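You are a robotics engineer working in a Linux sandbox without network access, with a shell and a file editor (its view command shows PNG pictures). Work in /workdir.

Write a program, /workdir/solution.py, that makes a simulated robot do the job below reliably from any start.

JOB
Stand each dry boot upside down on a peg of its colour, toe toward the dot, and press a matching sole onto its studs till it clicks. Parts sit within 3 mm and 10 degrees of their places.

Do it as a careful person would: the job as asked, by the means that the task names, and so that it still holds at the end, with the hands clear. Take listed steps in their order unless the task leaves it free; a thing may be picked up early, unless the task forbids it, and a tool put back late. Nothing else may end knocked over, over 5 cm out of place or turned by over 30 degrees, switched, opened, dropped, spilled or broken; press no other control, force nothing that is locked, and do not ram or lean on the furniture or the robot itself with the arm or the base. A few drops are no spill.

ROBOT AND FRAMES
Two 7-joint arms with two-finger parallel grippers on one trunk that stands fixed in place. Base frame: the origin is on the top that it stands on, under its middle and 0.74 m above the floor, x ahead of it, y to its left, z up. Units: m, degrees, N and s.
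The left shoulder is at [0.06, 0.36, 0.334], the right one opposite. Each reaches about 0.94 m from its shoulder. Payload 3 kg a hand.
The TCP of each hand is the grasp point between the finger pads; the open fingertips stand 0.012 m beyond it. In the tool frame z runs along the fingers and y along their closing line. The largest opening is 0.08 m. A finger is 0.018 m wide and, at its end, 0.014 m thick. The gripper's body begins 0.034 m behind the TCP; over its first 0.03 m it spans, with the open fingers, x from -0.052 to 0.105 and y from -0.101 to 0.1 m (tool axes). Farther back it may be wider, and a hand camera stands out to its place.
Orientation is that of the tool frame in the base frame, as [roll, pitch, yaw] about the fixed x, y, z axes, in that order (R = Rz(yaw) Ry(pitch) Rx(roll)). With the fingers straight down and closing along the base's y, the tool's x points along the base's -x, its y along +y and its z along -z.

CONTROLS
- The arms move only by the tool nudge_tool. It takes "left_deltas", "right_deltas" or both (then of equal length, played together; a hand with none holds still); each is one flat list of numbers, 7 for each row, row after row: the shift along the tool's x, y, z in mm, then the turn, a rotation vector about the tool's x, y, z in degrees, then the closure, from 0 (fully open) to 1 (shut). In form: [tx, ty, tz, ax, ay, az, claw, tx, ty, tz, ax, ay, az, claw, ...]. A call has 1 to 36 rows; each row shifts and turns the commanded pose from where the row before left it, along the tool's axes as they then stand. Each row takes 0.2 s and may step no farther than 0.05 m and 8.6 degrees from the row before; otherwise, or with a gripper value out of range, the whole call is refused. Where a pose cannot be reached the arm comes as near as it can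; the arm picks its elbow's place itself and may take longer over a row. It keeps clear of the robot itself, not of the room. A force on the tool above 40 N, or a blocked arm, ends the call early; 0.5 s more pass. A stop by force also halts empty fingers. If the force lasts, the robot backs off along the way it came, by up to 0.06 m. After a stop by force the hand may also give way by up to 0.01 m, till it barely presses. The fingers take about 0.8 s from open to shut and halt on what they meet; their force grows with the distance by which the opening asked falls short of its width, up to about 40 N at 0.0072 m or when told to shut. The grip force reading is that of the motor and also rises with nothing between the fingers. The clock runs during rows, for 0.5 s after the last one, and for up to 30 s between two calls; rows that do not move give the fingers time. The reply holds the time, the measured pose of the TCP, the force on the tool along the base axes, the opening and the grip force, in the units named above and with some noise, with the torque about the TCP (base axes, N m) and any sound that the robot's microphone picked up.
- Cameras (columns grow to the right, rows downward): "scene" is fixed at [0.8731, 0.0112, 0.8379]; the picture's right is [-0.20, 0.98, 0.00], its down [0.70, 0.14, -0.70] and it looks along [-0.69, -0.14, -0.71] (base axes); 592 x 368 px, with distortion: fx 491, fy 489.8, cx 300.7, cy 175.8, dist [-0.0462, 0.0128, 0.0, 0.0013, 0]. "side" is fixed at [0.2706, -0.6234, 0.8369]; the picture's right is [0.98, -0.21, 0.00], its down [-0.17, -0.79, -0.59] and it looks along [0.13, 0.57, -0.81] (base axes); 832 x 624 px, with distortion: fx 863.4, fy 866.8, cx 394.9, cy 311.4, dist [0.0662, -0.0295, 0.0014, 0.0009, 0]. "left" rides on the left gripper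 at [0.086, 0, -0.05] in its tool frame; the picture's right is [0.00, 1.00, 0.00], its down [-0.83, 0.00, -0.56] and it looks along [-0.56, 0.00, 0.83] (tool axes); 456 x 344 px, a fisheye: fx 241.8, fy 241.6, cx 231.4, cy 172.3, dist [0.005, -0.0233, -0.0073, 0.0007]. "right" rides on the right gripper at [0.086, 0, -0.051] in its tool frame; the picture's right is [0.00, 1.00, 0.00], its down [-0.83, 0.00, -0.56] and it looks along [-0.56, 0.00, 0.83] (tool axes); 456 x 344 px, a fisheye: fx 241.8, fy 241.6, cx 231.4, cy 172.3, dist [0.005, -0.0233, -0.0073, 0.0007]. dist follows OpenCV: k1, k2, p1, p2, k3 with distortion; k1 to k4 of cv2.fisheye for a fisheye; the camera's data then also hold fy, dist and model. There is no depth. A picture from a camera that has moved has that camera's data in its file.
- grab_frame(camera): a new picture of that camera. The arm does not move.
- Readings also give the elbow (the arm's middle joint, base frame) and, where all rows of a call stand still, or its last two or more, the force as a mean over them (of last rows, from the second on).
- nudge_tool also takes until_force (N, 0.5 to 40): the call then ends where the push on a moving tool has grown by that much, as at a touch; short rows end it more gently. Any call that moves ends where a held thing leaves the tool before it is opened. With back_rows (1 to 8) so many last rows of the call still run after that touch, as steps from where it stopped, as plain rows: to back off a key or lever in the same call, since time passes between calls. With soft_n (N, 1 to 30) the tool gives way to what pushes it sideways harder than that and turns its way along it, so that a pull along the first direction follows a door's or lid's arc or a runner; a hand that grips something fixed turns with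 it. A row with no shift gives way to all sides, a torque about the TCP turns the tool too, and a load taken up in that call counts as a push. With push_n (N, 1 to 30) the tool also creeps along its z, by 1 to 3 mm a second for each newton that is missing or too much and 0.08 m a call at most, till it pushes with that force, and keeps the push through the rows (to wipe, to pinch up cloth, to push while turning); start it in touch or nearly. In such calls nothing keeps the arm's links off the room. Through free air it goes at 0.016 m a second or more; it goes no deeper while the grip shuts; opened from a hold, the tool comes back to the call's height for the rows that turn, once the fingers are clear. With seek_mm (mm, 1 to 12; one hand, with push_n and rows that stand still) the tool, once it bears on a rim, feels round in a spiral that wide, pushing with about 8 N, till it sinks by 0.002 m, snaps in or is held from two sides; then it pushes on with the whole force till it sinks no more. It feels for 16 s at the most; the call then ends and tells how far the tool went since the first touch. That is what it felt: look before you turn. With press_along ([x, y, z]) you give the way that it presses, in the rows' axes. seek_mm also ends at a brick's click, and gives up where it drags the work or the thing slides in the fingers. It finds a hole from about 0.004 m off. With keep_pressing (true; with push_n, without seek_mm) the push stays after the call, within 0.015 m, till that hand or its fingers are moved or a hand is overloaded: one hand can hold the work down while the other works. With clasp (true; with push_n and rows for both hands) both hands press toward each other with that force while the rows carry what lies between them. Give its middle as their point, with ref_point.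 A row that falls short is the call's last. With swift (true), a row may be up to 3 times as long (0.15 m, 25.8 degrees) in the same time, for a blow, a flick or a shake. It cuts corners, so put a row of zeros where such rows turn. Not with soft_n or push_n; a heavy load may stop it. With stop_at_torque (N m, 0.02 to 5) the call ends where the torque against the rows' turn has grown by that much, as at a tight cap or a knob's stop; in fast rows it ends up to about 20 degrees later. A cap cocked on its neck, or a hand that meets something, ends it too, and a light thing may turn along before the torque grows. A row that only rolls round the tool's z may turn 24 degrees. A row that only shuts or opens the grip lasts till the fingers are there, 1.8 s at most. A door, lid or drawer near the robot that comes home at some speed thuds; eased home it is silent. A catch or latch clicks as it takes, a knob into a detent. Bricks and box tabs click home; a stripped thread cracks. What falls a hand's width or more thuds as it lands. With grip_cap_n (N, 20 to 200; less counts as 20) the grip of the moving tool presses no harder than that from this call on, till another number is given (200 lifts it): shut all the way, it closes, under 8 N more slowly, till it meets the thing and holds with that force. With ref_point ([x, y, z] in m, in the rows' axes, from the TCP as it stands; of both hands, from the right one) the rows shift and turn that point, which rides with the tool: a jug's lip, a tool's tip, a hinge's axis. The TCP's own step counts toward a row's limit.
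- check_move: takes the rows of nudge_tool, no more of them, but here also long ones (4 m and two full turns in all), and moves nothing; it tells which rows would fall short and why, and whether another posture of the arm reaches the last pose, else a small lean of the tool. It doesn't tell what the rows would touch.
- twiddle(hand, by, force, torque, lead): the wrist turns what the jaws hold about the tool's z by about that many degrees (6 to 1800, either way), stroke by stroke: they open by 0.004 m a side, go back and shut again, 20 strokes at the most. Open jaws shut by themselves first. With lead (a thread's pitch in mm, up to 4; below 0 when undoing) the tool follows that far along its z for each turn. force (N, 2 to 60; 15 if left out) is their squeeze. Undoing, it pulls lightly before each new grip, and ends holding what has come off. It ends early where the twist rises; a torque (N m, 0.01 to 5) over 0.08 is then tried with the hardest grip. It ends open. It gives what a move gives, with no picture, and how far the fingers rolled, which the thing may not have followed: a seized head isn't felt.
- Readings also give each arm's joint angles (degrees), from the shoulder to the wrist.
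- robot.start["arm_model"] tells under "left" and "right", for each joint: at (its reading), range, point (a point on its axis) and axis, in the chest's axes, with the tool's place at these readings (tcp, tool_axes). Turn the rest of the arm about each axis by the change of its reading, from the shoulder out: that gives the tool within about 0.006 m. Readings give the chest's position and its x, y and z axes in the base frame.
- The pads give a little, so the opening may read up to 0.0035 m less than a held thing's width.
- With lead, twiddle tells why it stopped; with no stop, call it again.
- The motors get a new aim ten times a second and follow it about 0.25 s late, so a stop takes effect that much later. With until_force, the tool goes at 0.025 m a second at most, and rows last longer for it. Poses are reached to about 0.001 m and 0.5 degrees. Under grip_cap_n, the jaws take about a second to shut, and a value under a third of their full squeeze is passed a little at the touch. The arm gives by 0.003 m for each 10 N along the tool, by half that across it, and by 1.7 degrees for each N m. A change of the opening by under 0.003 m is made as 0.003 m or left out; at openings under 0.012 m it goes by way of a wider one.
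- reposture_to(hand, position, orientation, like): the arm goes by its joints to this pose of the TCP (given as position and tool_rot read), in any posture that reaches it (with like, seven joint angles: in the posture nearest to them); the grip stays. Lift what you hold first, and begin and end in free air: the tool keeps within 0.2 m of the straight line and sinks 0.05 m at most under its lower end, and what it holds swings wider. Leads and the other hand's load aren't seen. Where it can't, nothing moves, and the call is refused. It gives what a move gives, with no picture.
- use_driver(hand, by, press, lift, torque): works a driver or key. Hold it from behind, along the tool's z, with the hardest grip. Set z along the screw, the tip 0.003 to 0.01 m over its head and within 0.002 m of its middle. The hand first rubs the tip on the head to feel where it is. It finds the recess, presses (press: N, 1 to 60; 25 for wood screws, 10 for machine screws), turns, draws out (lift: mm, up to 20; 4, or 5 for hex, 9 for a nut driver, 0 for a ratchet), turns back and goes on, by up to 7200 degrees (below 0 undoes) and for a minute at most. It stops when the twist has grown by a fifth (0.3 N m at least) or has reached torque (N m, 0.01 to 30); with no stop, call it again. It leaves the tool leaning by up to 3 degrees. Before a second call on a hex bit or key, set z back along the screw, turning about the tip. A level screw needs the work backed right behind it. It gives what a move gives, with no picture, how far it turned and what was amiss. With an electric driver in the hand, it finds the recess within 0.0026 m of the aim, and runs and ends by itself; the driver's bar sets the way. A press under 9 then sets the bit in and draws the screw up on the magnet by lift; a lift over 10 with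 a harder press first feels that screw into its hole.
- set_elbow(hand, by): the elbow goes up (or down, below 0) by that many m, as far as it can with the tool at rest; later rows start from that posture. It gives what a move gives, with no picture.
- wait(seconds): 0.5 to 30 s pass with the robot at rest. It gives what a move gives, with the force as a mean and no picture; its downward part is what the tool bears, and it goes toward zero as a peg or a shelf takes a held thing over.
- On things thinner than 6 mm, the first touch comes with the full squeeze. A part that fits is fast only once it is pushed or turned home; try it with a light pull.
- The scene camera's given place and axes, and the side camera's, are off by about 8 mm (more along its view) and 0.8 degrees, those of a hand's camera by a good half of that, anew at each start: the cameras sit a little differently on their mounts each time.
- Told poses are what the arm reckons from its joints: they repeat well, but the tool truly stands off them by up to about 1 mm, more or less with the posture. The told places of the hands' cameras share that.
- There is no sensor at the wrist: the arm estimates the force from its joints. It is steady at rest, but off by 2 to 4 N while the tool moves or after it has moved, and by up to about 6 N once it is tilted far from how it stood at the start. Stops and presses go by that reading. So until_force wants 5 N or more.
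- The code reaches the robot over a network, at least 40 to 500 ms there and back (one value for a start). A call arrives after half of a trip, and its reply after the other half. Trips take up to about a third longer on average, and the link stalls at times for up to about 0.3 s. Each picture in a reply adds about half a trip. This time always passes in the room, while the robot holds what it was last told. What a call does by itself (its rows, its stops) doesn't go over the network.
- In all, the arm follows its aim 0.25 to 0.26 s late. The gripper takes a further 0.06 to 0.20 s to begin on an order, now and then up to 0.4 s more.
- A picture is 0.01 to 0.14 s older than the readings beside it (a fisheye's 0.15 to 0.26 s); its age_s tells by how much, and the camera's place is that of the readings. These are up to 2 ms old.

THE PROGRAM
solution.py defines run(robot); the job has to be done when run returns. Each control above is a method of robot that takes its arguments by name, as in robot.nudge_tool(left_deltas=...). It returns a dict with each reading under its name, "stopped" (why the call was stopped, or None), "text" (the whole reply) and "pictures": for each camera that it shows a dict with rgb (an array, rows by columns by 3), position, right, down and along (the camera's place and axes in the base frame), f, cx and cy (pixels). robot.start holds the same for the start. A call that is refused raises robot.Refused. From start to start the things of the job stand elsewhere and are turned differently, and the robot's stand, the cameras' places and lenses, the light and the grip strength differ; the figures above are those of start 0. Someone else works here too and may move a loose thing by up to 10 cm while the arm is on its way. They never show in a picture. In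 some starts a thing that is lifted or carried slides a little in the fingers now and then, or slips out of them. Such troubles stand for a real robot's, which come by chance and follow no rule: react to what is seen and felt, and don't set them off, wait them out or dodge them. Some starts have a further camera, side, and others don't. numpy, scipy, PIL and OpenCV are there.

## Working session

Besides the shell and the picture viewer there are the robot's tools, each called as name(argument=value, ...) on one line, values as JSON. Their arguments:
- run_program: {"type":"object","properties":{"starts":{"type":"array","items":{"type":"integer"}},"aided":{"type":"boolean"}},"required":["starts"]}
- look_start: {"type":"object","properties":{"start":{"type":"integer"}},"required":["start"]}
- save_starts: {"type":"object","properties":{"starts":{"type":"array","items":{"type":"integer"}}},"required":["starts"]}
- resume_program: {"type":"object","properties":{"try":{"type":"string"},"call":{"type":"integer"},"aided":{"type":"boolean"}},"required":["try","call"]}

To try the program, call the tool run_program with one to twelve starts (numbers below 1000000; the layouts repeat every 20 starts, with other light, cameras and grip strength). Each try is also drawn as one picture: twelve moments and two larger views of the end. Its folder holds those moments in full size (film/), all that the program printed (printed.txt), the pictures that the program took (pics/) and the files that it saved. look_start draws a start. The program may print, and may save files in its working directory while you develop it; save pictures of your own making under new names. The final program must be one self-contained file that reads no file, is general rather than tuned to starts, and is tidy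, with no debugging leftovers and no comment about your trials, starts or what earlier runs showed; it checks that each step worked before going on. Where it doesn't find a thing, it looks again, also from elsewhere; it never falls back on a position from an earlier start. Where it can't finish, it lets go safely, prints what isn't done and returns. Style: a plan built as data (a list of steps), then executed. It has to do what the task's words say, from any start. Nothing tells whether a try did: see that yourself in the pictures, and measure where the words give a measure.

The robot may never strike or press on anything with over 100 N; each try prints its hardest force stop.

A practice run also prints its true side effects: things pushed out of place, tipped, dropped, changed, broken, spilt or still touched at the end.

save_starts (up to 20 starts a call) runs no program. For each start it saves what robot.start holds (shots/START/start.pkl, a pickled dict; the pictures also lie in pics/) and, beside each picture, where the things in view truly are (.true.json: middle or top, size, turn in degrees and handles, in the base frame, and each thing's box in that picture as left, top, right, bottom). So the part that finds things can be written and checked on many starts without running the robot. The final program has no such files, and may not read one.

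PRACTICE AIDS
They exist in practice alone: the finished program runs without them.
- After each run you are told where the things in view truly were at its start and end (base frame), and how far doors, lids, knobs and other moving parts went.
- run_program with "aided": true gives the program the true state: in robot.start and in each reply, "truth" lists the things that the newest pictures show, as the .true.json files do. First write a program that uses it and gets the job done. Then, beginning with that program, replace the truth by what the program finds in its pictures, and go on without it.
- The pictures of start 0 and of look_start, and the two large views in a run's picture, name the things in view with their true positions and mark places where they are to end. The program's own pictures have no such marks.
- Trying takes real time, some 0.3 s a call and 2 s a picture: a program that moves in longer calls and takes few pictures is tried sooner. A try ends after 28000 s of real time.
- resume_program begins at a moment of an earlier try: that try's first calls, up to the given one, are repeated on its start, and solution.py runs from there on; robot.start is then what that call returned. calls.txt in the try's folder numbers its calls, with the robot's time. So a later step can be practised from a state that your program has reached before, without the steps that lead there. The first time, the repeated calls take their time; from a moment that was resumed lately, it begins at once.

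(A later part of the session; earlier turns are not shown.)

```bash
cd /workdir; cat dev/p3_see.py dev/p4_fit.py
```

```text
# ---------------------------------------------------------------- pictures


class Camera:
    """Where a hand's camera sits in the tool's frame, and the tint that the grey mat has in it."""

    def __init__(self, mount):
        self.mount, self.told_mount, self.white = mount, mount, np.zeros(2, np.float32)


def sample(image, pixels):
    """The image's values at a table of pixels; nought outside it."""
    pixels = np.asarray(pixels, np.float32)
    return cv2.remap(image, pixels[..., 0], pixels[..., 1], cv2.INTER_LINEAR)


def ramp(value, low, high):
    return np.clip((value - low) / (high - low), 0, 1)


class View:
    """One picture of a hand camera, placed by the tool's pose and the camera's mount."""

    def __init__(self, picture, tool, opening, camera):
        self.rgb = picture["rgb"].astype(np.float32)
        self.focal = np.array([picture["f"], picture["fy"]])
        self.middle = np.array([picture["cx"], picture["cy"]])
        self.lens = np.r_[np.array(picture["dist"])[::-1], 1.0]
        self.tool, self.opening, self.camera = tool, opening, camera
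        logs = np.log(cv2.GaussianBlur(self.rgb, (0, 0), 0.8) + 4)
        self.raw_tint, self.light = logs[..., ::2] - logs[..., 1:2], logs.mean(-1)

    @property
    def axes(self):
        return self.tool[:3, :3] @ self.camera.mount[:3, :3]

    @property
    def eye(self):
        return carry(self.tool, self.camera.mount[:3, 3])

    @property
    def tint(self):
        """Log red over green and log blue over green, against the mat's."""
        return self.raw_tint - self.camera.white

    def pixel_size(self, point):
        return np.linalg.norm(point - self.eye) / self.focal[0]

    def project(self, points):
        q = (np.asarray(points) - self.eye) @ self.axes
        radius = np.hypot(q[..., 0], q[..., 1]) + 1e-12
        angle = np.minimum(np.arctan2(radius, q[..., 2]), 1.35)
        return q[..., :2] * (angle * np.polyval(self.lens, angle ** 2) / radius)[..., None] * self.focal + self.middle

    def rays(self, pixels):
        m = (np.asarray(pixels) - self.middle) / self.focal
        bent = np.linalg.norm(m, axis=-1) + 1e-12
        angle = bent
        for _ in range(10):
            angle = np.minimum(bent / np.polyval(self.lens, angle ** 2), 1.35)
        return np.concatenate([m * (np.sin(angle) / bent)[..., None], np.cos(angle)[..., None]], -1) @ self.axes.T

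    def on_level(self, pixels, z):
        rays = self.rays(pixels)
        return self.eye + rays * ((z - self.eye[2]) / np.minimum(rays[..., 2], -1e-3))[..., None]

    def free(self):
        """Where the picture shows the room, and not the fingers or the lens's rim."""
        rows, columns = self.rgb.shape[:2]
        v, u = np.mgrid[:rows, :columns]
        mask = (np.hypot(u - self.middle[0], v - self.middle[1]) < 0.98 * self.focal[0]).astype(np.uint8)
        mask[:2], mask[:, :2], mask[:, -2:], mask[int(0.92 * rows):] = 0, 0, 0, 0
        pieces = [[(0, 0.012), (0.014, 0.012), (0, -0.007), (0.014, -0.007)],
                  [(0.004, -0.005), (0.014, -0.003), (0.012, -0.021), (0.026, -0.021)],
                  [(0.010, -0.019), (0.027, -0.019), (0, -0.04), (0.027, -0.04)]]
        for side, piece in itertools.product((-1, 1), pieces):
            corners = [(x, side * (self.opening / 2 + y), z) for y, z in piece for x in (-0.0105, 0.0105)]
            hull = cv2.convexHull(np.round(self.project(carry(self.tool, corners))).astype(np.int32))
            cv2.fillConvexPoly(mask, hull, 0)
        return cv2.erode(mask, np.ones((5, 5), np.uint8))

    def sees(self, points):
        return sample(self.free, self.project(points).reshape(1, -1, 2))[0] > 0

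    def likeness(self, colour, dark=None):
        """From 0 to 1, how much each pixel has a colour; dark is the log brightness of black."""
        red, blue = np.moveaxis(self.tint, -1, 0)
        if colour == "blue":
            return ramp(-red, 0.03, 0.12) * ramp(blue, -0.14, -0.02)
        if colour == "pink":
            return ramp(red, 0.10, 0.28) * ramp(blue, -0.20, -0.02)
        if colour == "brown":
            return ramp(red, 0.16, 0.32) * ramp(red + blue, -0.07, 0.04) * ramp(-blue, 0.06, 0.20)
        if colour == "wood":
            return ramp(red, 0.12, 0.22) * ramp(-blue, 0.18, 0.28)
        if colour == "mark":
            return ramp(blue, -0.32, 0.0)
        if colour == "mat":
            return ramp(-np.abs(red), -0.08, -0.04) * ramp(-np.abs(blue), -0.12, -0.03)
        if dark is None:
            size = int(0.05 / self.pixel_size(self.on_level(self.middle, 0))) + 9
            dark = cv2.morphologyEx(cv2.erode(self.light, np.ones((3, 3))), cv2.MORPH_CLOSE, np.ones((size, size))) - 0.45
        return (ramp(dark - self.light, -0.45, 0) * ramp(blue, -0.14, -0.02) * ramp(-red, -0.2, -0.1)
                * ramp(red, -0.09, -0.03) * (0.4 + 0.6 * ramp(red, -0.01, 0.04)))

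    def edges(self, likeness, pixels, outward, reach):
        """Near each pixel, along outward: where a thing of the likeness ends, and whether that was seen well."""
        steps = np.arange(-reach - 4, reach + 4.1, 0.5)
        lines = pixels[:, None] + steps[:, None] * outward[:, None]
        like = sample(likeness.astype(np.float32), lines)
        colours = np.log(sample(self.rgb, lines) + 4)
        colours = colours - 0.6 * colours.mean(-1, keepdims=True)
        drop = convolve1d(like, np.r_[-np.ones(7), 0, np.ones(7)] / 7, axis=1)
        sharp = np.linalg.norm(gaussian_filter1d(colours, 1.8, axis=1, order=1), axis=-1)
        merit = np.maximum(drop, 0) * np.sqrt(sharp) * np.exp(-0.5 * (steps / (1.2 * reach)) ** 2) * (np.abs(steps) <= reach)
        best = merit.argmax(1)
        pixels = pixels + steps[best, None] * outward
        seen = (drop[np.arange(len(best)), best] > 0.12) & (np.abs(steps[best]) < reach)
        lines = pixels[:, None] + np.linspace(-3, 3, 25)[:, None] * outward[:, None]
        colours = sample(self.rgb, lines)
        colours = colours - 0.6 * colours.mean(-1, keepdims=True)
        inside, outside = colours[:, :4].mean(1), colours[:, -4:].mean(1)
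        contrast = np.linalg.norm(inside - outside, axis=1)
        share = np.einsum("nsc,nc->ns", colours - outside[:, None], inside - outside) / (contrast[:, None] ** 2 + 1e-6)
        pixels = pixels + (0.25 * ramp(share, 0.25, 0.75).sum(1) - 3.125)[:, None] * outward
        return pixels, seen & (contrast > 4) & (sample(self.free, lines).min(1) > 0)

    def disc_edges(self, likeness, centre, radius, reach):
        """Pixels on the rim of a level disc."""
        angles = np.linspace(0, 2 * np.pi, 28, endpoint=False)
        rim = self.project(centre + radius * np.c_[np.cos(angles), np.sin(angles), 0 * angles])
        outward = unit(np.roll(rim, 1, 0) - np.roll(rim, -1, 0))[:, ::-1] * [1, -1]
        outward *= np.sign(np.sum(outward * (rim - rim.mean(0))))
        pixels, seen = self.edges(likeness, rim, outward, max(2, round(reach / self.pixel_size(centre))))
        return pixels[seen]


# ---------------------------------------------------------------- the parts' shapes


def boot_distance(points, shape):
    """Distance (m) to a boot: x toward the toe, z from the underside up the shaft's axis."""
    heel, toe, heel_long, toe_long, heel_wide, toe_wide, heel_high, toe_high, heel_z, toe_z, \
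        ankle_long, rim_long, ankle_wide, rim_wide, height, blend = shape
    x, y, z = np.moveaxis(points * 1000, -1, 0)
    s = np.clip((x - heel) / (toe - heel), 0, 1)
    long, wide = heel_long + s * (toe_long - heel_long), heel_wide + s * (toe_wide - heel_wide)
    high = heel_high + s * (toe_high - heel_high)
    a, b, c = (x - heel - s * (toe - heel)) / long, y / wide, (z - heel_z - s * (toe_z - heel_z)) / high
    norm = np.sqrt(a * a + b * b + c * c) + 1e-9
    foot = (norm - 1) * norm / np.sqrt((a / long) ** 2 + (b / wide) ** 2 + (c / high) ** 2 + 1e-12)
    s = np.clip(2 * z / height - 1, 0, 1)
    long, wide = ankle_long + s * (rim_long - ankle_long), ankle_wide + s * (rim_wide - ankle_wide)
    norm = np.hypot(x / long, y / wide) + 1e-9
    shaft = np.maximum((norm - 1) * norm / (np.hypot(x / long ** 2, y / wide ** 2) + 1e-9), 0.2 * height - z)
    body = np.minimum(foot, shaft) - np.maximum(blend - np.abs(foot - shaft), 0) ** 2 / (4 * blend)
    return np.maximum(body, np.abs(z - height / 2) - height / 2) / 1000


def sole_distance(points, shape):
    """Distance (m) to a sole: x toward the toe, z from the middle of its holed side to the tread."""
    length, heel_radius, toe_radius, thick, block_back, block_front, block_wide, height = shape
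    x, y, z = np.moveaxis(points * 1000, -1, 0)
    heel, toe = heel_radius - length / 2, length / 2 - toe_radius
    s = np.clip((x - heel) / (toe - heel), 0, 1)
    rim = np.hypot(x - heel - s * (toe - heel), y) - heel_radius - s * (toe_radius - heel_radius)
    slab = np.maximum(rim, np.abs(z - thick / 2) - thick / 2)
    block = np.maximum(np.maximum(x - block_front, block_back - x), np.abs(y) - block_wide)
    return np.minimum(slab, np.maximum(block, np.maximum(z - height, 2 - z))) / 1000


def graze(distance, middle, eyes, rays):
    """For each ray in a part's frame: how near it comes to the surface, and where."""
    depth = np.sum((middle - eyes) * rays, 1)
    for span, count in ((0.026, 19), (0.003, 9), (0.0007, 5)):
        depths = depth[:, None] + np.linspace(-span, span, count)
        near = distance(eyes[:, None] + depths[..., None] * rays[:, None])
        depth = depths[np.arange(len(depth)), near.argmin(1)]
    return near.min(1), eyes + depth[:, None] * rays


class Kind:
    """A sort of part: its colour, its shape, and the x of its two studs or holes."""

    def __init__(self, colour, distance, shape, width, joints):
        self.colour, self.width, self.joints = colour, width, np.array(joints)
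        self.distance = functools.partial(distance, shape=shape)
        self.is_boot = distance is boot_distance
        self.name = colour + (" boot" if self.is_boot else " sole")
        grid = np.mgrid[-24:32:0.8, -14:14:0.8, -1:42:0.8].reshape(3, -1).T / 1000
        depth = self.distance(grid)
        self.middle = grid[depth < 0].mean(0)
        self.filling = np.random.default_rng(0).permutation(grid[(depth < -0.0005) & (depth > -0.002)])[:70]
        skin = grid[np.abs(depth) < 0.0006]
        skin = skin - self.distance(skin)[:, None] * self.normals(skin)
        radius = width / 2
        if self.is_boot:
            self.height, toe = shape[14] / 1000, (shape[1] + shape[3]) / 1000
            pieces = skin[:, 2] < 0.65 * width, skin[:, 0] < radius
            self.balls = np.vstack([balls(0.006 * Z, (self.height - 0.007) * Z, radius, 4),
                                    balls([radius / 2, 0, 0.006], [toe - radius, 0, 0.006], radius, 2)])
            self.rests = turn(X, 90), turn(X, -90), turn(X, 180), turn(Y, -90)
        else:
            self.height, self.length = shape[7] / 1000, shape[0] / 1000
            end = self.length / 2 - 0.007
            pieces = skin[:, 2] < shape[3] / 1000 + 0.0001, skin[:, 0] < shape[5] / 1000
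            self.balls = np.vstack([balls([-end, y, 0.0055], [end, y, 0.0055], 0.0055, 5)
                                    for y in (radius - 0.0055, 0.0055 - radius)])
            self.rests = np.eye(3), turn(X, 180) @ turn(Y, -6), turn(X, 90), turn(X, -90)
        ways = unit(np.random.default_rng(0).normal(size=(3, 400)).T)
        self.hulls = [skin[piece][np.unique((skin[piece] @ ways.T).argmax(0))] for piece in pieces]

    def normals(self, points):
        nudge = 2e-4 * np.eye(3)
        return unit(self.distance(points[:, None] + nudge) - self.distance(points[:, None] - nudge))

    def lowest(self, pose):
        return carry(pose, np.vstack(self.hulls))[:, 2].min()

    def silhouette(self, pose, view):
        mask = np.zeros(view.light.shape, np.uint8)
        for hull in self.hulls:
            corners = np.round(16 * view.project(carry(pose, hull))).astype(np.int32)
            cv2.fillConvexPoly(mask, cv2.convexHull(corners), 1, shift=4)
        return mask


BLUE = Kind("blue", boot_distance, (-0.6, 17.6, 13.2, 11.6, 11.5, 11.5, 11.3, 11.2, 6.5, 5.4,
                                    10.9, 12.4, 11.0, 11.2, 39.7, 3.1), 0.022, (-0.0033, 0.0182))
PINK = Kind("pink", boot_distance, (0.0, 14.8, 11.3, 9.7, 9.5, 9.3, 9.5, 9.5, 4.9, 4.4,
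                                    9.0, 10.3, 9.0, 9.5, 30.5, 3.8), 0.018, (-0.0027, 0.0151))
BLACK = Kind("black", sole_distance, (44.0, 11.5, 12.15, 7.1, -19.0, -8.0, 9.0, 10.4), 0.024, (-0.0117, 0.0097))
BROWN = Kind("brown", sole_distance, (36.6, 9.55, 10.1, 7.1, -15.7, -6.7, 7.4, 10.4), 0.020, (-0.0097, 0.0081))
KINDS = BLUE, PINK, BLACK, BROWN
BOOT_FOR = {"blue": BLUE, "pink": PINK}
SOLE_FOR = {"blue": BLACK, "pink": BROWN}


def edge_rays(kind, pose, views, reach):
    """Eyes and rays of the edges found near the outline that the part has at a pose, and how many were sought."""
    eyes, rays, sought = [np.zeros((0, 3))], [np.zeros((0, 3))], 0
    for view in views:
        mask = kind.silhouette(pose, view)
        inner = (mask * view.free) > 0
        if inner.sum() < 30:
            continue
        line = max(cv2.findContours(mask, cv2.RETR_EXTERNAL, cv2.CHAIN_APPROX_NONE)[0], key=len)[:, 0]
        line = gaussian_filter1d(line.astype(float), 1.5, axis=0, mode="wrap")
        outward = unit(np.roll(line, -2, 0) - np.roll(line, 2, 0))[:, ::-1] * [-1, 1]
        every = 1 + len(line) // 130
        line, outward = line[::every], outward[::every]
        likeness = view.likeness(kind.colour, np.percentile(view.light[inner], 60))
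        pixels, seen = view.edges(likeness, line, outward, max(2, round(reach / view.pixel_size(pose[:3, 3]))))
        rays.append(view.rays(pixels[seen]))
        eyes.append(np.tile(view.eye, (seen.sum(), 1)))
        sought += (sample(view.free, (line + 3 * outward)[None]) * sample(view.free, (line - 3 * outward)[None]) > 0).sum()
    return np.vstack(eyes), np.vstack(rays), sought


def fit(kind, prior, spread, views, reach=0.004):
    """The pose whose outline lies on the edges, and how well (0 to 1).

    spread is the prior's, in mm and degrees along and about the part's axes. Blur makes a part seem
    a little fatter or thinner, which is fitted along."""
    stiffness = np.diag(1 / np.r_[np.array(spread[:3]) / 1000, np.radians(spread[3:]), 0.0002] ** 2)
    pose, fatter = prior, 0.0
    for reach, scales in ((reach, (reach, reach / 2, 0.0015)), (0.0025, (0.0015, 0.001, 0.0007)), (0.0015, (0.0007, 0.0005, 0.0005))):
        eyes, rays, sought = edge_rays(kind, pose, views, reach)
        if len(rays) < 12:
            return pose, 0.0
        for scale in scales:
            miss, points = graze(kind.distance, kind.middle, carry(inverse(pose), eyes), rays @ pose[:3, :3])
            miss, normals = miss - fatter, kind.normals(points)
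            slope = -np.c_[normals, np.cross(points, normals), np.ones(len(miss))]
            weight = 1 / (1 + (miss / scale) ** 2) ** 2 / 0.0007 ** 2
            pull = slope.T @ (weight * miss) + stiffness @ np.r_[untwist(inverse(prior) @ pose), fatter]
            step = -np.linalg.solve(slope.T @ (weight[:, None] * slope) + stiffness, pull)
            pose, fatter = pose @ twist(step[:6]), fatter + step[6]
    grain = 0.0002 + 0.001 * np.linalg.norm(eyes - pose[:3, 3], axis=1)
    return pose, np.sum(1 / (1 + (miss / grain) ** 2)) / max(sought, len(miss))
```

```bash
cd /workdir; cat dev/p5_room.py dev/p6_hand.py
```

```text
# ---------------------------------------------------------------- the room and the way through it

MAT_TOP, BLOCK_TOP, PEG_TOP = 0.009, 0.034, 0.070
MAT_HALF, BLOCK_HALF = np.array([0.100, 0.250]), np.array([0.042, 0.092])
PEG_X, DOT_X, PEG_YS = -0.012, 0.020, (-0.066, -0.022, 0.022, 0.066)
SEAT = {BLUE: 0.0563, PINK: 0.0473}
STUD = 0.005


class Trouble(Exception):
    """A step did not work out."""


class NoWay(Trouble):
    """An arm could not be brought to a pose."""


class Moved(Trouble):
    """The block, or a part on it, is not where it was."""


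class Part:
    """A boot or a sole: where it was last seen and how well, and the peg that it has gone to."""

    def __init__(self, kind, pose, quality=1.0):
        self.kind, self.pose, self.quality, self.peg = kind, pose, quality, None

    @property
    def middle(self):
        return carry(self.pose, self.kind.middle)


class Room:
    """The things on the table. The block's frame lies on its top, with x from the pegs toward the dots."""

    def __init__(self):
        self.mat, self.block, self.colours, self.parts = None, None, None, []

    def peg(self, index):
        """The frame at the foot of a peg."""
        return self.block @ frame(pos=[PEG_X, PEG_YS[index], 0])

    def loose(self, kind=None):
        return [part for part in self.parts if part.peg is None and kind in (None, part.kind)]

    def mounted(self, kind):
        """The parts of a kind that are in their places, by peg."""
        return {part.peg: part for part in self.parts if part.peg is not None and part.kind is kind}

    def tops(self):
        """The uppermost part at each peg that has one."""
        mounted = sorted((part for part in self.parts if part.peg is not None), key=lambda part: not part.kind.is_boot)
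        return list({part.peg: part for part in mounted}.values())

    def place_for(self, kind, peg):
        """The pose in which a part is to end at a peg."""
        if kind.is_boot:
            return self.peg(peg) @ frame(turn(X, 180), SEAT[kind] * Z)
        boot = BOOT_FOR[self.colours[peg]]
        return self.peg(peg) @ frame(pos=[boot.joints.mean() - kind.joints.mean(), 0, SEAT[boot]])

    def move_block(self, block):
        for part in self.parts:
            if part.peg is not None:
                part.pose = block @ inverse(self.block) @ part.pose
        self.block = block

    @staticmethod
    def outline(parts):
        return np.vstack([carry_balls(part.pose, part.kind.balls) for part in parts] + [np.zeros((0, 4))])

    def support(self, point):
        """The height of the flat top that lies under a point."""
        for pose, half in ((self.block, BLOCK_HALF), (self.mat, MAT_HALF)):
            if np.all(np.abs(carry(inverse(pose), point)[:2]) < half):
                return pose[2, 3]
        return 0.0

    def fixed_distance(self, points):
        near = [points[..., 2], points[..., 0] + 0.26,
                box_distance(points, [-0.1, -0.85, 0], [0.25, 0.3, 0.26]),
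                np.maximum(np.hypot(points[..., 0], points[..., 1]) - 0.051, points[..., 2] - 0.05),
                rod_distance(points, [0, 0, 0], [0, 0, 0.06], 0.042),
                box_distance(points, [-0.027, 0, 0.093], [0.098, 0.023, 0.009]) - 0.005,
                rod_distance(points, [-0.005, 0, 0.1], [-0.16, 0, 0.8], 0.027)]
        if self.block is None:
            return np.min(near + [points[..., 2] - 0.11], 0)
        on_block = carry(inverse(self.block), points)
        near += [box_distance(carry(inverse(self.mat), points), -0.02 * Z, np.r_[MAT_HALF + 0.001, 0.02]),
                 box_distance(on_block, -0.02 * Z, np.r_[BLOCK_HALF + 0.001, 0.02])]
        near += [rod_distance(on_block, [PEG_X, y, 0], [PEG_X, y, PEG_TOP - BLOCK_TOP - 0.003], 0.005) for y in PEG_YS]
        return np.min(near, 0)

    def is_open(self, point, eye):
        """Whether nothing fixed, and no part at a peg, hides a place from an eye."""
        line = point + np.arange(0.008, min(0.2, np.linalg.norm(eye - point)), 0.004)[:, None] * unit(eye - point)
        mounted = self.outline([part for part in self.parts if part.peg is not None])
        return min(self.fixed_distance(line).min(initial=1), ball_distance(line, mounted).min(initial=1)) > 0

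    def clearance(self, outline, skip=(), others=()):
        """For each stack of balls, its distance from the room, from the parts not skipped and from other balls."""
        things = np.vstack([self.outline([part for part in self.parts if part not in skip]), *others])
        points = outline[..., :3]
        return (np.minimum(self.fixed_distance(points), ball_distance(points, things)) - outline[..., 3]).min(-1)


def hand_outline(opening, load=None):
    """Balls round a hand in the tool's frame; load is a held part's kind and its pose in that frame."""
    held = [] if load is None else [carry_balls(load[1], load[0].balls)]
    return np.vstack([HAND_BALLS, finger_balls(opening)] + held)


BARE = len(hand_outline(0))
BEST_MERIT, GOOD_MERIT, FAIR_MERIT = 265, 235, 215


class Planner:
    """Postures and paths of one arm among the things of the room and the balls round the other arm."""

    def __init__(self, arm, room, outline, others, skip, shunned):
        self.arm, self.room, self.outline, self.others = arm, room, outline, others
        self.skip, self.shunned = skip, shunned

    def hand_clearance(self, poses):
        outline = carry_balls(poses, self.outline)
        guard = self.arm.guard_distance(outline[..., :BARE, :3]) - outline[..., :BARE, 3]
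        return np.minimum(self.room.clearance(outline, self.skip, [self.others, self.arm.column]), guard.min(-1))

    def link_clearance(self, joints):
        """How far the links are from the room and from the arm's own body, each less a margin."""
        links = self.arm.outline(joints)
        far = np.concatenate([links[:, 10:], carry_balls(self.arm.reach(joints), HAND_BALLS)], 1)
        own = np.linalg.norm(far[:, 3:, None, :3] - links[:, None, :7, :3], axis=-1) - far[:, 3:, None, 3] - links[:, None, :7, 3]
        column = ball_distance(links[:, 7:, :3], self.arm.column) - links[:, 7:, 3]
        outside = self.room.clearance(links[:, 3:], self.skip, [self.others]) - 0.008
        return outside, np.minimum(own.min((1, 2)) - 0.026, column.min(1) - 0.045)

    def postures(self, pose, near=None, pull=0.25):
        """The clear postures at a pose and their merits, best first."""
        joints = self.arm.postures(pose, 2.0)
        joints = joints[self.arm.slack(joints) > 4]
        if not len(joints):
            return joints, np.zeros(0)
        outside, own = self.link_clearance(joints)
        agility, elbow = self.arm.agility(joints), self.arm.outline(joints)[:, 8, 2]
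        merit = (3 * np.minimum(self.arm.slack(joints), 16) + 1000 * np.minimum(outside, 0.04) + 1000 * np.minimum(own, 0.025)
                 + 430 * np.minimum(agility, 0.07) + 200 * elbow
                 - 0.3 * np.abs(joints[:, 2]) - 0.4 * np.maximum(np.abs(joints[:, 4]) - 90, 0))
        if near is not None:
            merit = merit - pull * np.abs(joints - near).max(1)
        order = [i for i in np.argsort(-merit) if min(outside[i], own[i], agility[i] - 0.012) > 0]
        return joints[order], merit[order]

    def follow(self, poses, near=None, pull=0.25):
        """Merit and joint angles for poses that the arm can go through one after the other, or None."""
        if self.hand_clearance(np.array(poses)).min() < 0:
            return None
        if any(np.all(np.less(gap(pose, bad), (0.01, 20))) for pose in poses for bad in self.shunned):
            return None
        options = []
        for pose in poses:
            options.append(self.postures(pose, None if options else near, pull))
            if not len(options[-1][0]):
                return None
        best = None
        for first, merit in zip(*options[0]):
            chain = [first]
            for (joints, _), a, b in zip(options[1:], poses, poses[1:]):
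                change = np.abs(joints - chain[-1]).max(1)
                distance, angle = gap(a, b)
                if change.min() > 8 + 400 * distance + 1.5 * angle:
                    break
                chain.append(joints[change.argmin()])
            else:
                best = merit, chain
                break
        return best

    def move_test(self, ends, widest):
        """A test for even joint moves that asks for more clearance, up to the widest, the farther they are from both ends."""
        tips = self.arm.reach(ends)
        outside, own = self.link_clearance(ends)
        at_ends = np.minimum(outside, self.hand_clearance(tips))

        @functools.lru_cache(None)
        def clear(a, b):
            joints = np.linspace(a, b, 3 + int(np.abs(np.subtract(a, b)).max() / 3))
            poses = self.arm.reach(joints)
            away = cdist(poses[:, :3, 3], tips[:, :3, 3])
            wanted = np.minimum((np.minimum(0.6 * at_ends, at_ends - 0.001) + 4 * widest * away).min(1), widest)
            if np.any(self.hand_clearance(poses) < wanted):
                return False
            outside, from_self = self.link_clearance(joints)
            return np.all(outside > wanted) and from_self.min() > min(own.min(), 0) - 0.002

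        return clear

    def plain_route(self, start, goal, clear):
        """The shortest of the routes that go straight, or up, over by at most one bend, and down; or None."""
        def raised(joints):
            found, pose = [joints], self.arm.reach(np.array(joints))
            for lift in (0.08 * Z, 0.16 * Z, 0.12 * Z + 0.06 * X):
                options = self.postures(shifted(pose, lift), joints, pull=3)[0]
                found += [tuple(options[0])] if len(options) else []
            return found

        def length(path):
            joints = np.array(path)
            return (np.linalg.norm(np.diff(joints[:, :6], axis=0), axis=1).sum()
                    + 200 * np.linalg.norm(np.diff(self.arm.reach(joints)[:, :3, 3], axis=0), axis=1).sum())

        if clear(start, goal):
            return [start, goal]
        legs = [(a, b) for a in raised(start) if clear(start, a) for b in raised(goal) if clear(b, goal)]
        random = np.random.default_rng(0)
        paths = [[start, a, b, goal] for a, b in legs]
        for _ in range(150):
            a, b = legs[random.integers(len(legs))] if legs else (start, goal)
            via = np.add(a, b) / 2 + random.normal(size=7) * [25, 25, 25, 25, 30, 35, 30]
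            paths.append([start, a, tuple(np.clip(via, self.arm.low + 8, self.arm.high - 8)), b, goal])
        return next((path for path in sorted(paths, key=length) if all(map(clear, path, path[1:]))), None)

    def searched_route(self, start, goal, clear):
        """A route from growing trees of clear moves from both ends till they meet; or None."""
        random, trees = np.random.default_rng(0), [[[start]], [[goal]]]
        for attempt in range(1500):
            tree, other = trees[attempt % 2], trees[1 - attempt % 2]
            aim = random.uniform(self.arm.low + 8, self.arm.high - 8)
            branch = tree[cdist([aim], [path[-1] for path in tree]).argmin()]
            tip = tuple(branch[-1] + unit(aim - branch[-1]) * min(random.uniform(8, 60), np.linalg.norm(aim - branch[-1])))
            if clear(branch[-1], tip):
                tree.append(branch + [tip])
                facing = other[cdist([tip], [path[-1] for path in other]).argmin()]
                if clear(tip, facing[-1]):
                    path = tree[-1] + facing[::-1]
                    path, short = path[::-1] if attempt % 2 else path, [0]
                    while short[-1] < len(path) - 1:
                        short.append(next(i for i in range(len(path) - 1, short[-1], -1) if clear(path[short[-1]], path[i])))
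                    return [path[i] for i in short]
        return None

    def route(self, start, goal):
        """Postures between which the joints can move evenly from start to goal."""
        for widest, way in itertools.product((0.025, 0.01), (self.plain_route, self.searched_route)):
            path = way(tuple(start), tuple(goal), self.move_test(np.array([start, goal]), widest))
            if path:
                return [np.array(b) for a, b in zip(path, path[1:]) if a != b] or [goal]
        raise NoWay("no route was found")

    def pieces(self, start, goal):
        """An even joint move cut into pieces along which the tool goes nearly straight, and has room to go straight."""
        poses = self.arm.reach(np.linspace(start, goal, 12))
        tips = poses[:, :3, 3]
        stray = rod_distance(tips, tips[0], tips[-1] + 1e-6, 0).max()
        room = self.hand_clearance(np.array([between(poses[0], poses[-1], share) for share in np.linspace(0, 1, 12)]))
        level = tips[:, 2].min() > min(tips[0, 2], tips[-1, 2]) - 0.025
        if stray < 0.004 or stray < 0.12 and level and room.min() >= min(0.02, room[0], room[-1]) - 0.003:
            return [goal]
        return self.pieces(start, (start + goal) / 2) + self.pieces((start + goal) / 2, goal)


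# ---------------------------------------------------------------- the hands

WIDEST = 0.08
PLAY = 0.005


class Hand:
    """One arm with its gripper and its camera."""

    def __init__(self, cell, name):
        self.cell, self.name, self.side = cell, name, 1 if name == "left" else -1
        start = cell.readings
        self.arm = Arm(start["arm_model"][name], frame(np.array(start["chest axes"]).T, start["chest position"]))
        picture = start["pictures"][name]
        axes = Rotation.from_matrix(np.c_[picture["right"], picture["down"], picture["along"]]).as_matrix()
        self.camera = Camera(inverse(self.pose) @ frame(axes, picture["position"]))
        self.closure = 1 - self.opening / WIDEST
        self.part, self.grip, self.hold, self.grip_width = None, None, None, 0.0
        self.shunned = []
        self.home = frame(turn(Z, 20 * self.side) @ DOWN, [0.44, 0.52 * self.side, 0.36])
        self.home_joints = self.planner(others=np.zeros((0, 4))).postures(self.home)[0][0]

    def reading(self, what):
        return self.cell.readings[f"{self.name}_{what}"]

    @property
    def pose(self):
        return frame(Rotation.from_euler("xyz", self.reading("tool_rot"), degrees=True).as_matrix(), self.reading("position"))

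    @property
    def joints(self):
        return np.array(self.reading("joint angles"))

    @property
    def opening(self):
        return self.reading("opening")

    @property
    def other(self):
        return next(hand for hand in self.cell.hands if hand is not self)

    def own_outline(self, opening=None):
        return hand_outline(opening or self.opening, self.part and (self.part.kind, self.hold))

    def outline(self, joints=None, own=None):
        """Balls round the whole arm, as it stands or in another posture."""
        pose = self.pose if joints is None else self.arm.reach(joints)
        return np.vstack([self.arm.column, self.arm.outline(self.joints if joints is None else joints),
                          carry_balls(pose, self.own_outline() if own is None else own)])

    def planner(self, own=None, others=None, skip=()):
        return Planner(self.arm, self.cell.room, self.own_outline() if own is None else own,
                       self.other.outline() if others is None else others, skip, self.shunned)

    def planner_alone(self, own=None, skip=()):
        """A planner for the time when the other arm is parked."""
        return self.planner(own, self.other.outline(self.other.home_joints), skip)

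    def order(self, rows, **options):
        """Play rows of shift (mm) and turn (degrees) at the present closure; tells why they stopped, if they did."""
        for first in range(0, len(rows), 36):
            deltas = [float(value) for row in rows[first:first + 36] for value in (*row, self.closure)]
            if self.cell.ask("nudge_tool", **{self.name + "_deltas": deltas}, **options):
                break
        return self.cell.readings["stopped"]

    def move(self, target, step=0.02, **options):
        """Go to a pose in a straight line."""
        distance, angle = gap(self.pose, target)
        count = max(1, math.ceil(distance / step), math.ceil(angle / 6))
        poses = [between(self.pose, target, share) for share in np.linspace(0, 1, count + 1)]
        rows = [untwist(inverse(a) @ b) * np.repeat([1000, 180 / math.pi], 3) for a, b in zip(poses, poses[1:])]
        return self.order(rows + [np.zeros(6)], **options)

    def settle(self, target, within=0.0005, step=0.02):
        """Go to a pose through free air and work off what the joints fall short by."""
        for _ in range(5):
            if self.move(target, step, until_force=12):
                raise Trouble(f"the {self.name} hand met something on its way")
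            distance, angle = gap(self.pose, target)
            if distance < within and angle < 0.5 + 300 * within:
                return
        if distance > within + 0.002:
            raise Trouble(f"the {self.name} arm does not get to its place")

    def swing(self, joints, pose, halvings=4):
        """One even move of the joints; one that the robot refuses is made in two halves."""
        angles = Rotation.from_matrix(pose[:3, :3]).as_euler("xyz", degrees=True)
        try:
            if self.cell.ask("reposture_to", hand=self.name, position=pose[:3, 3].tolist(),
                             orientation=angles.tolist(), like=joints.tolist()):
                raise Trouble(f"the {self.name} arm was stopped on its way")
        except NoWay:
            if not halvings:
                raise
            half = (self.joints + joints) / 2
            self.swing(half, self.arm.reach(half), halvings - 1)
            self.swing(joints, pose, halvings - 1)

    def go(self, target, joints):
        """Go to a pose and posture by the joints, on a way that keeps clear of everything.

        A pose that is not reached is shunned for the rest of the step."""
        planner = self.planner()
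        with contextlib.suppress(NoWay):
            for _ in range(3):
                route = planner.route(self.joints, joints)
                for leg in [piece for a, b in zip([self.joints] + route, route) for piece in planner.pieces(a, b)]:
                    self.swing(leg, target if np.array_equal(leg, joints) else self.arm.reach(leg))
                    if np.abs(self.joints - leg).max() > 25:
                        break
                if np.all(np.less(gap(self.pose, target), (0.005, 3))):
                    return
        self.shunned.append(target)
        raise NoWay(f"no clear way for the {self.name} arm")

    def open(self, width):
        self.closure = 1 - min(width, WIDEST) / WIDEST
        self.order([np.zeros(6)])

    def shut(self, force):
        self.closure = 1.0
        self.order([np.zeros(6)], grip_cap_n=force)

    def look(self):
        self.cell.ask("wait", seconds=0.5)
        picture = self.cell.robot.grab_frame(camera=self.name)["pictures"][self.name]
        return View(picture, self.pose, self.opening, self.camera)

    def best_view(self, poses, near=None, dislike=3.0):
        """Merit, pose and joint angles of the handiest of some poses, the earlier ones preferred; or None."""
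        planner, found = self.planner_alone(), []
        for rank, pose in enumerate(poses):
            if any(merit > BEST_MERIT - dislike * rank for merit, _, _ in found):
                break
            room = planner.hand_clearance(pose)
            reached = room > 0.008 and planner.follow([pose], *((self.joints, 0.25) if near is None else (near, 2)))
            if reached:
                found.append((reached[0] - dislike * rank - 1000 * max(0.02 - room, 0), pose, reached[1][0]))
        return max(found, key=lambda option: option[0], default=None)

    def view(self, poses, near=None):
        """A list with a picture from one of the poses, or an empty list if none can be had."""
        found = self.best_view(poses, near)
        if found is None:
            return []
        self.other.park()
        try:
            self.go(*found[1:])
        except NoWay as trouble:
            print(f"a view was left out: {trouble}")
            return []
        return [self.look()]

    def park(self):
        if gap(self.pose, self.home)[0] > 0.01:
            self.go(self.home, self.home_joints)

    def take(self, part, grip):
        """Shut on a part that lies between the fingers, which centres and squares it."""
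        self.shut(30 if part.kind.is_boot else 200)
        if abs(self.opening - grip.width) > 0.004:
            self.open(grip.width + 2 * PLAY)
            raise Trouble(f"the fingers missed the {part.kind.name}")
        off = untwist(inverse(self.pose) @ part.pose @ grip.pose)
        self.hold = twist(off * [1, 0, 1, 1, 1, 0]) @ inverse(grip.pose)
        self.part, self.grip, self.grip_width = part, grip, self.opening
        if part in self.cell.room.parts:
            self.cell.room.parts.remove(part)

    def release(self, play=PLAY):
        """Open the fingers a little; the part that they held is returned with its pose."""
        part, self.part = self.part, None
        part.pose = self.pose @ self.hold
        self.open(self.grip_width + 2 * play)
        return part

    def check_grip(self):
        if self.part and self.opening < 0.6 * self.grip_width:
            part, self.part = self.part, None
            below = carry(self.pose @ self.hold, part.kind.middle) * [1, 1, 0]
            self.cell.room.parts.append(Part(part.kind, frame(part.kind.rests[0], below + (self.cell.room.support(below) + 0.005) * Z)))
            raise Trouble(f"the {part.kind.name} slipped out of the {self.name} hand")


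def viewpoint(target, distance, azimuth, elevation):
    """The tool's pose that points its camera at a target."""
    rot = turn(Z, azimuth) @ turn(Y, elevation - 56) @ DOWN
    return frame(rot, target - rot @ (distance * np.array([-0.56, 0, 0.83]) + CAMERA_IN_TOOL))


class Cell:
    """The robot, its latest readings and what is known of the room."""

    def __init__(self, robot):
        self.robot, self.readings, self.clicked = robot, robot.start, False
        self.room, self.overviews, self.tried = Room(), 0, []
        self.hands = [Hand(self, name) for name in HANDS]

    def ask(self, control, **arguments):
        """Call a control; tells why it was stopped, if it was."""
        try:
            self.readings = getattr(self.robot, control)(**arguments)
        except self.robot.Refused as refusal:
            raise NoWay(f"{control} was refused: {refusal}") from refusal
        self.clicked |= any(word in str(self.readings.get("heard")) for word in ("snap", "click"))
        for hand in self.hands:
            hand.check_grip()
        return self.readings["stopped"]
```

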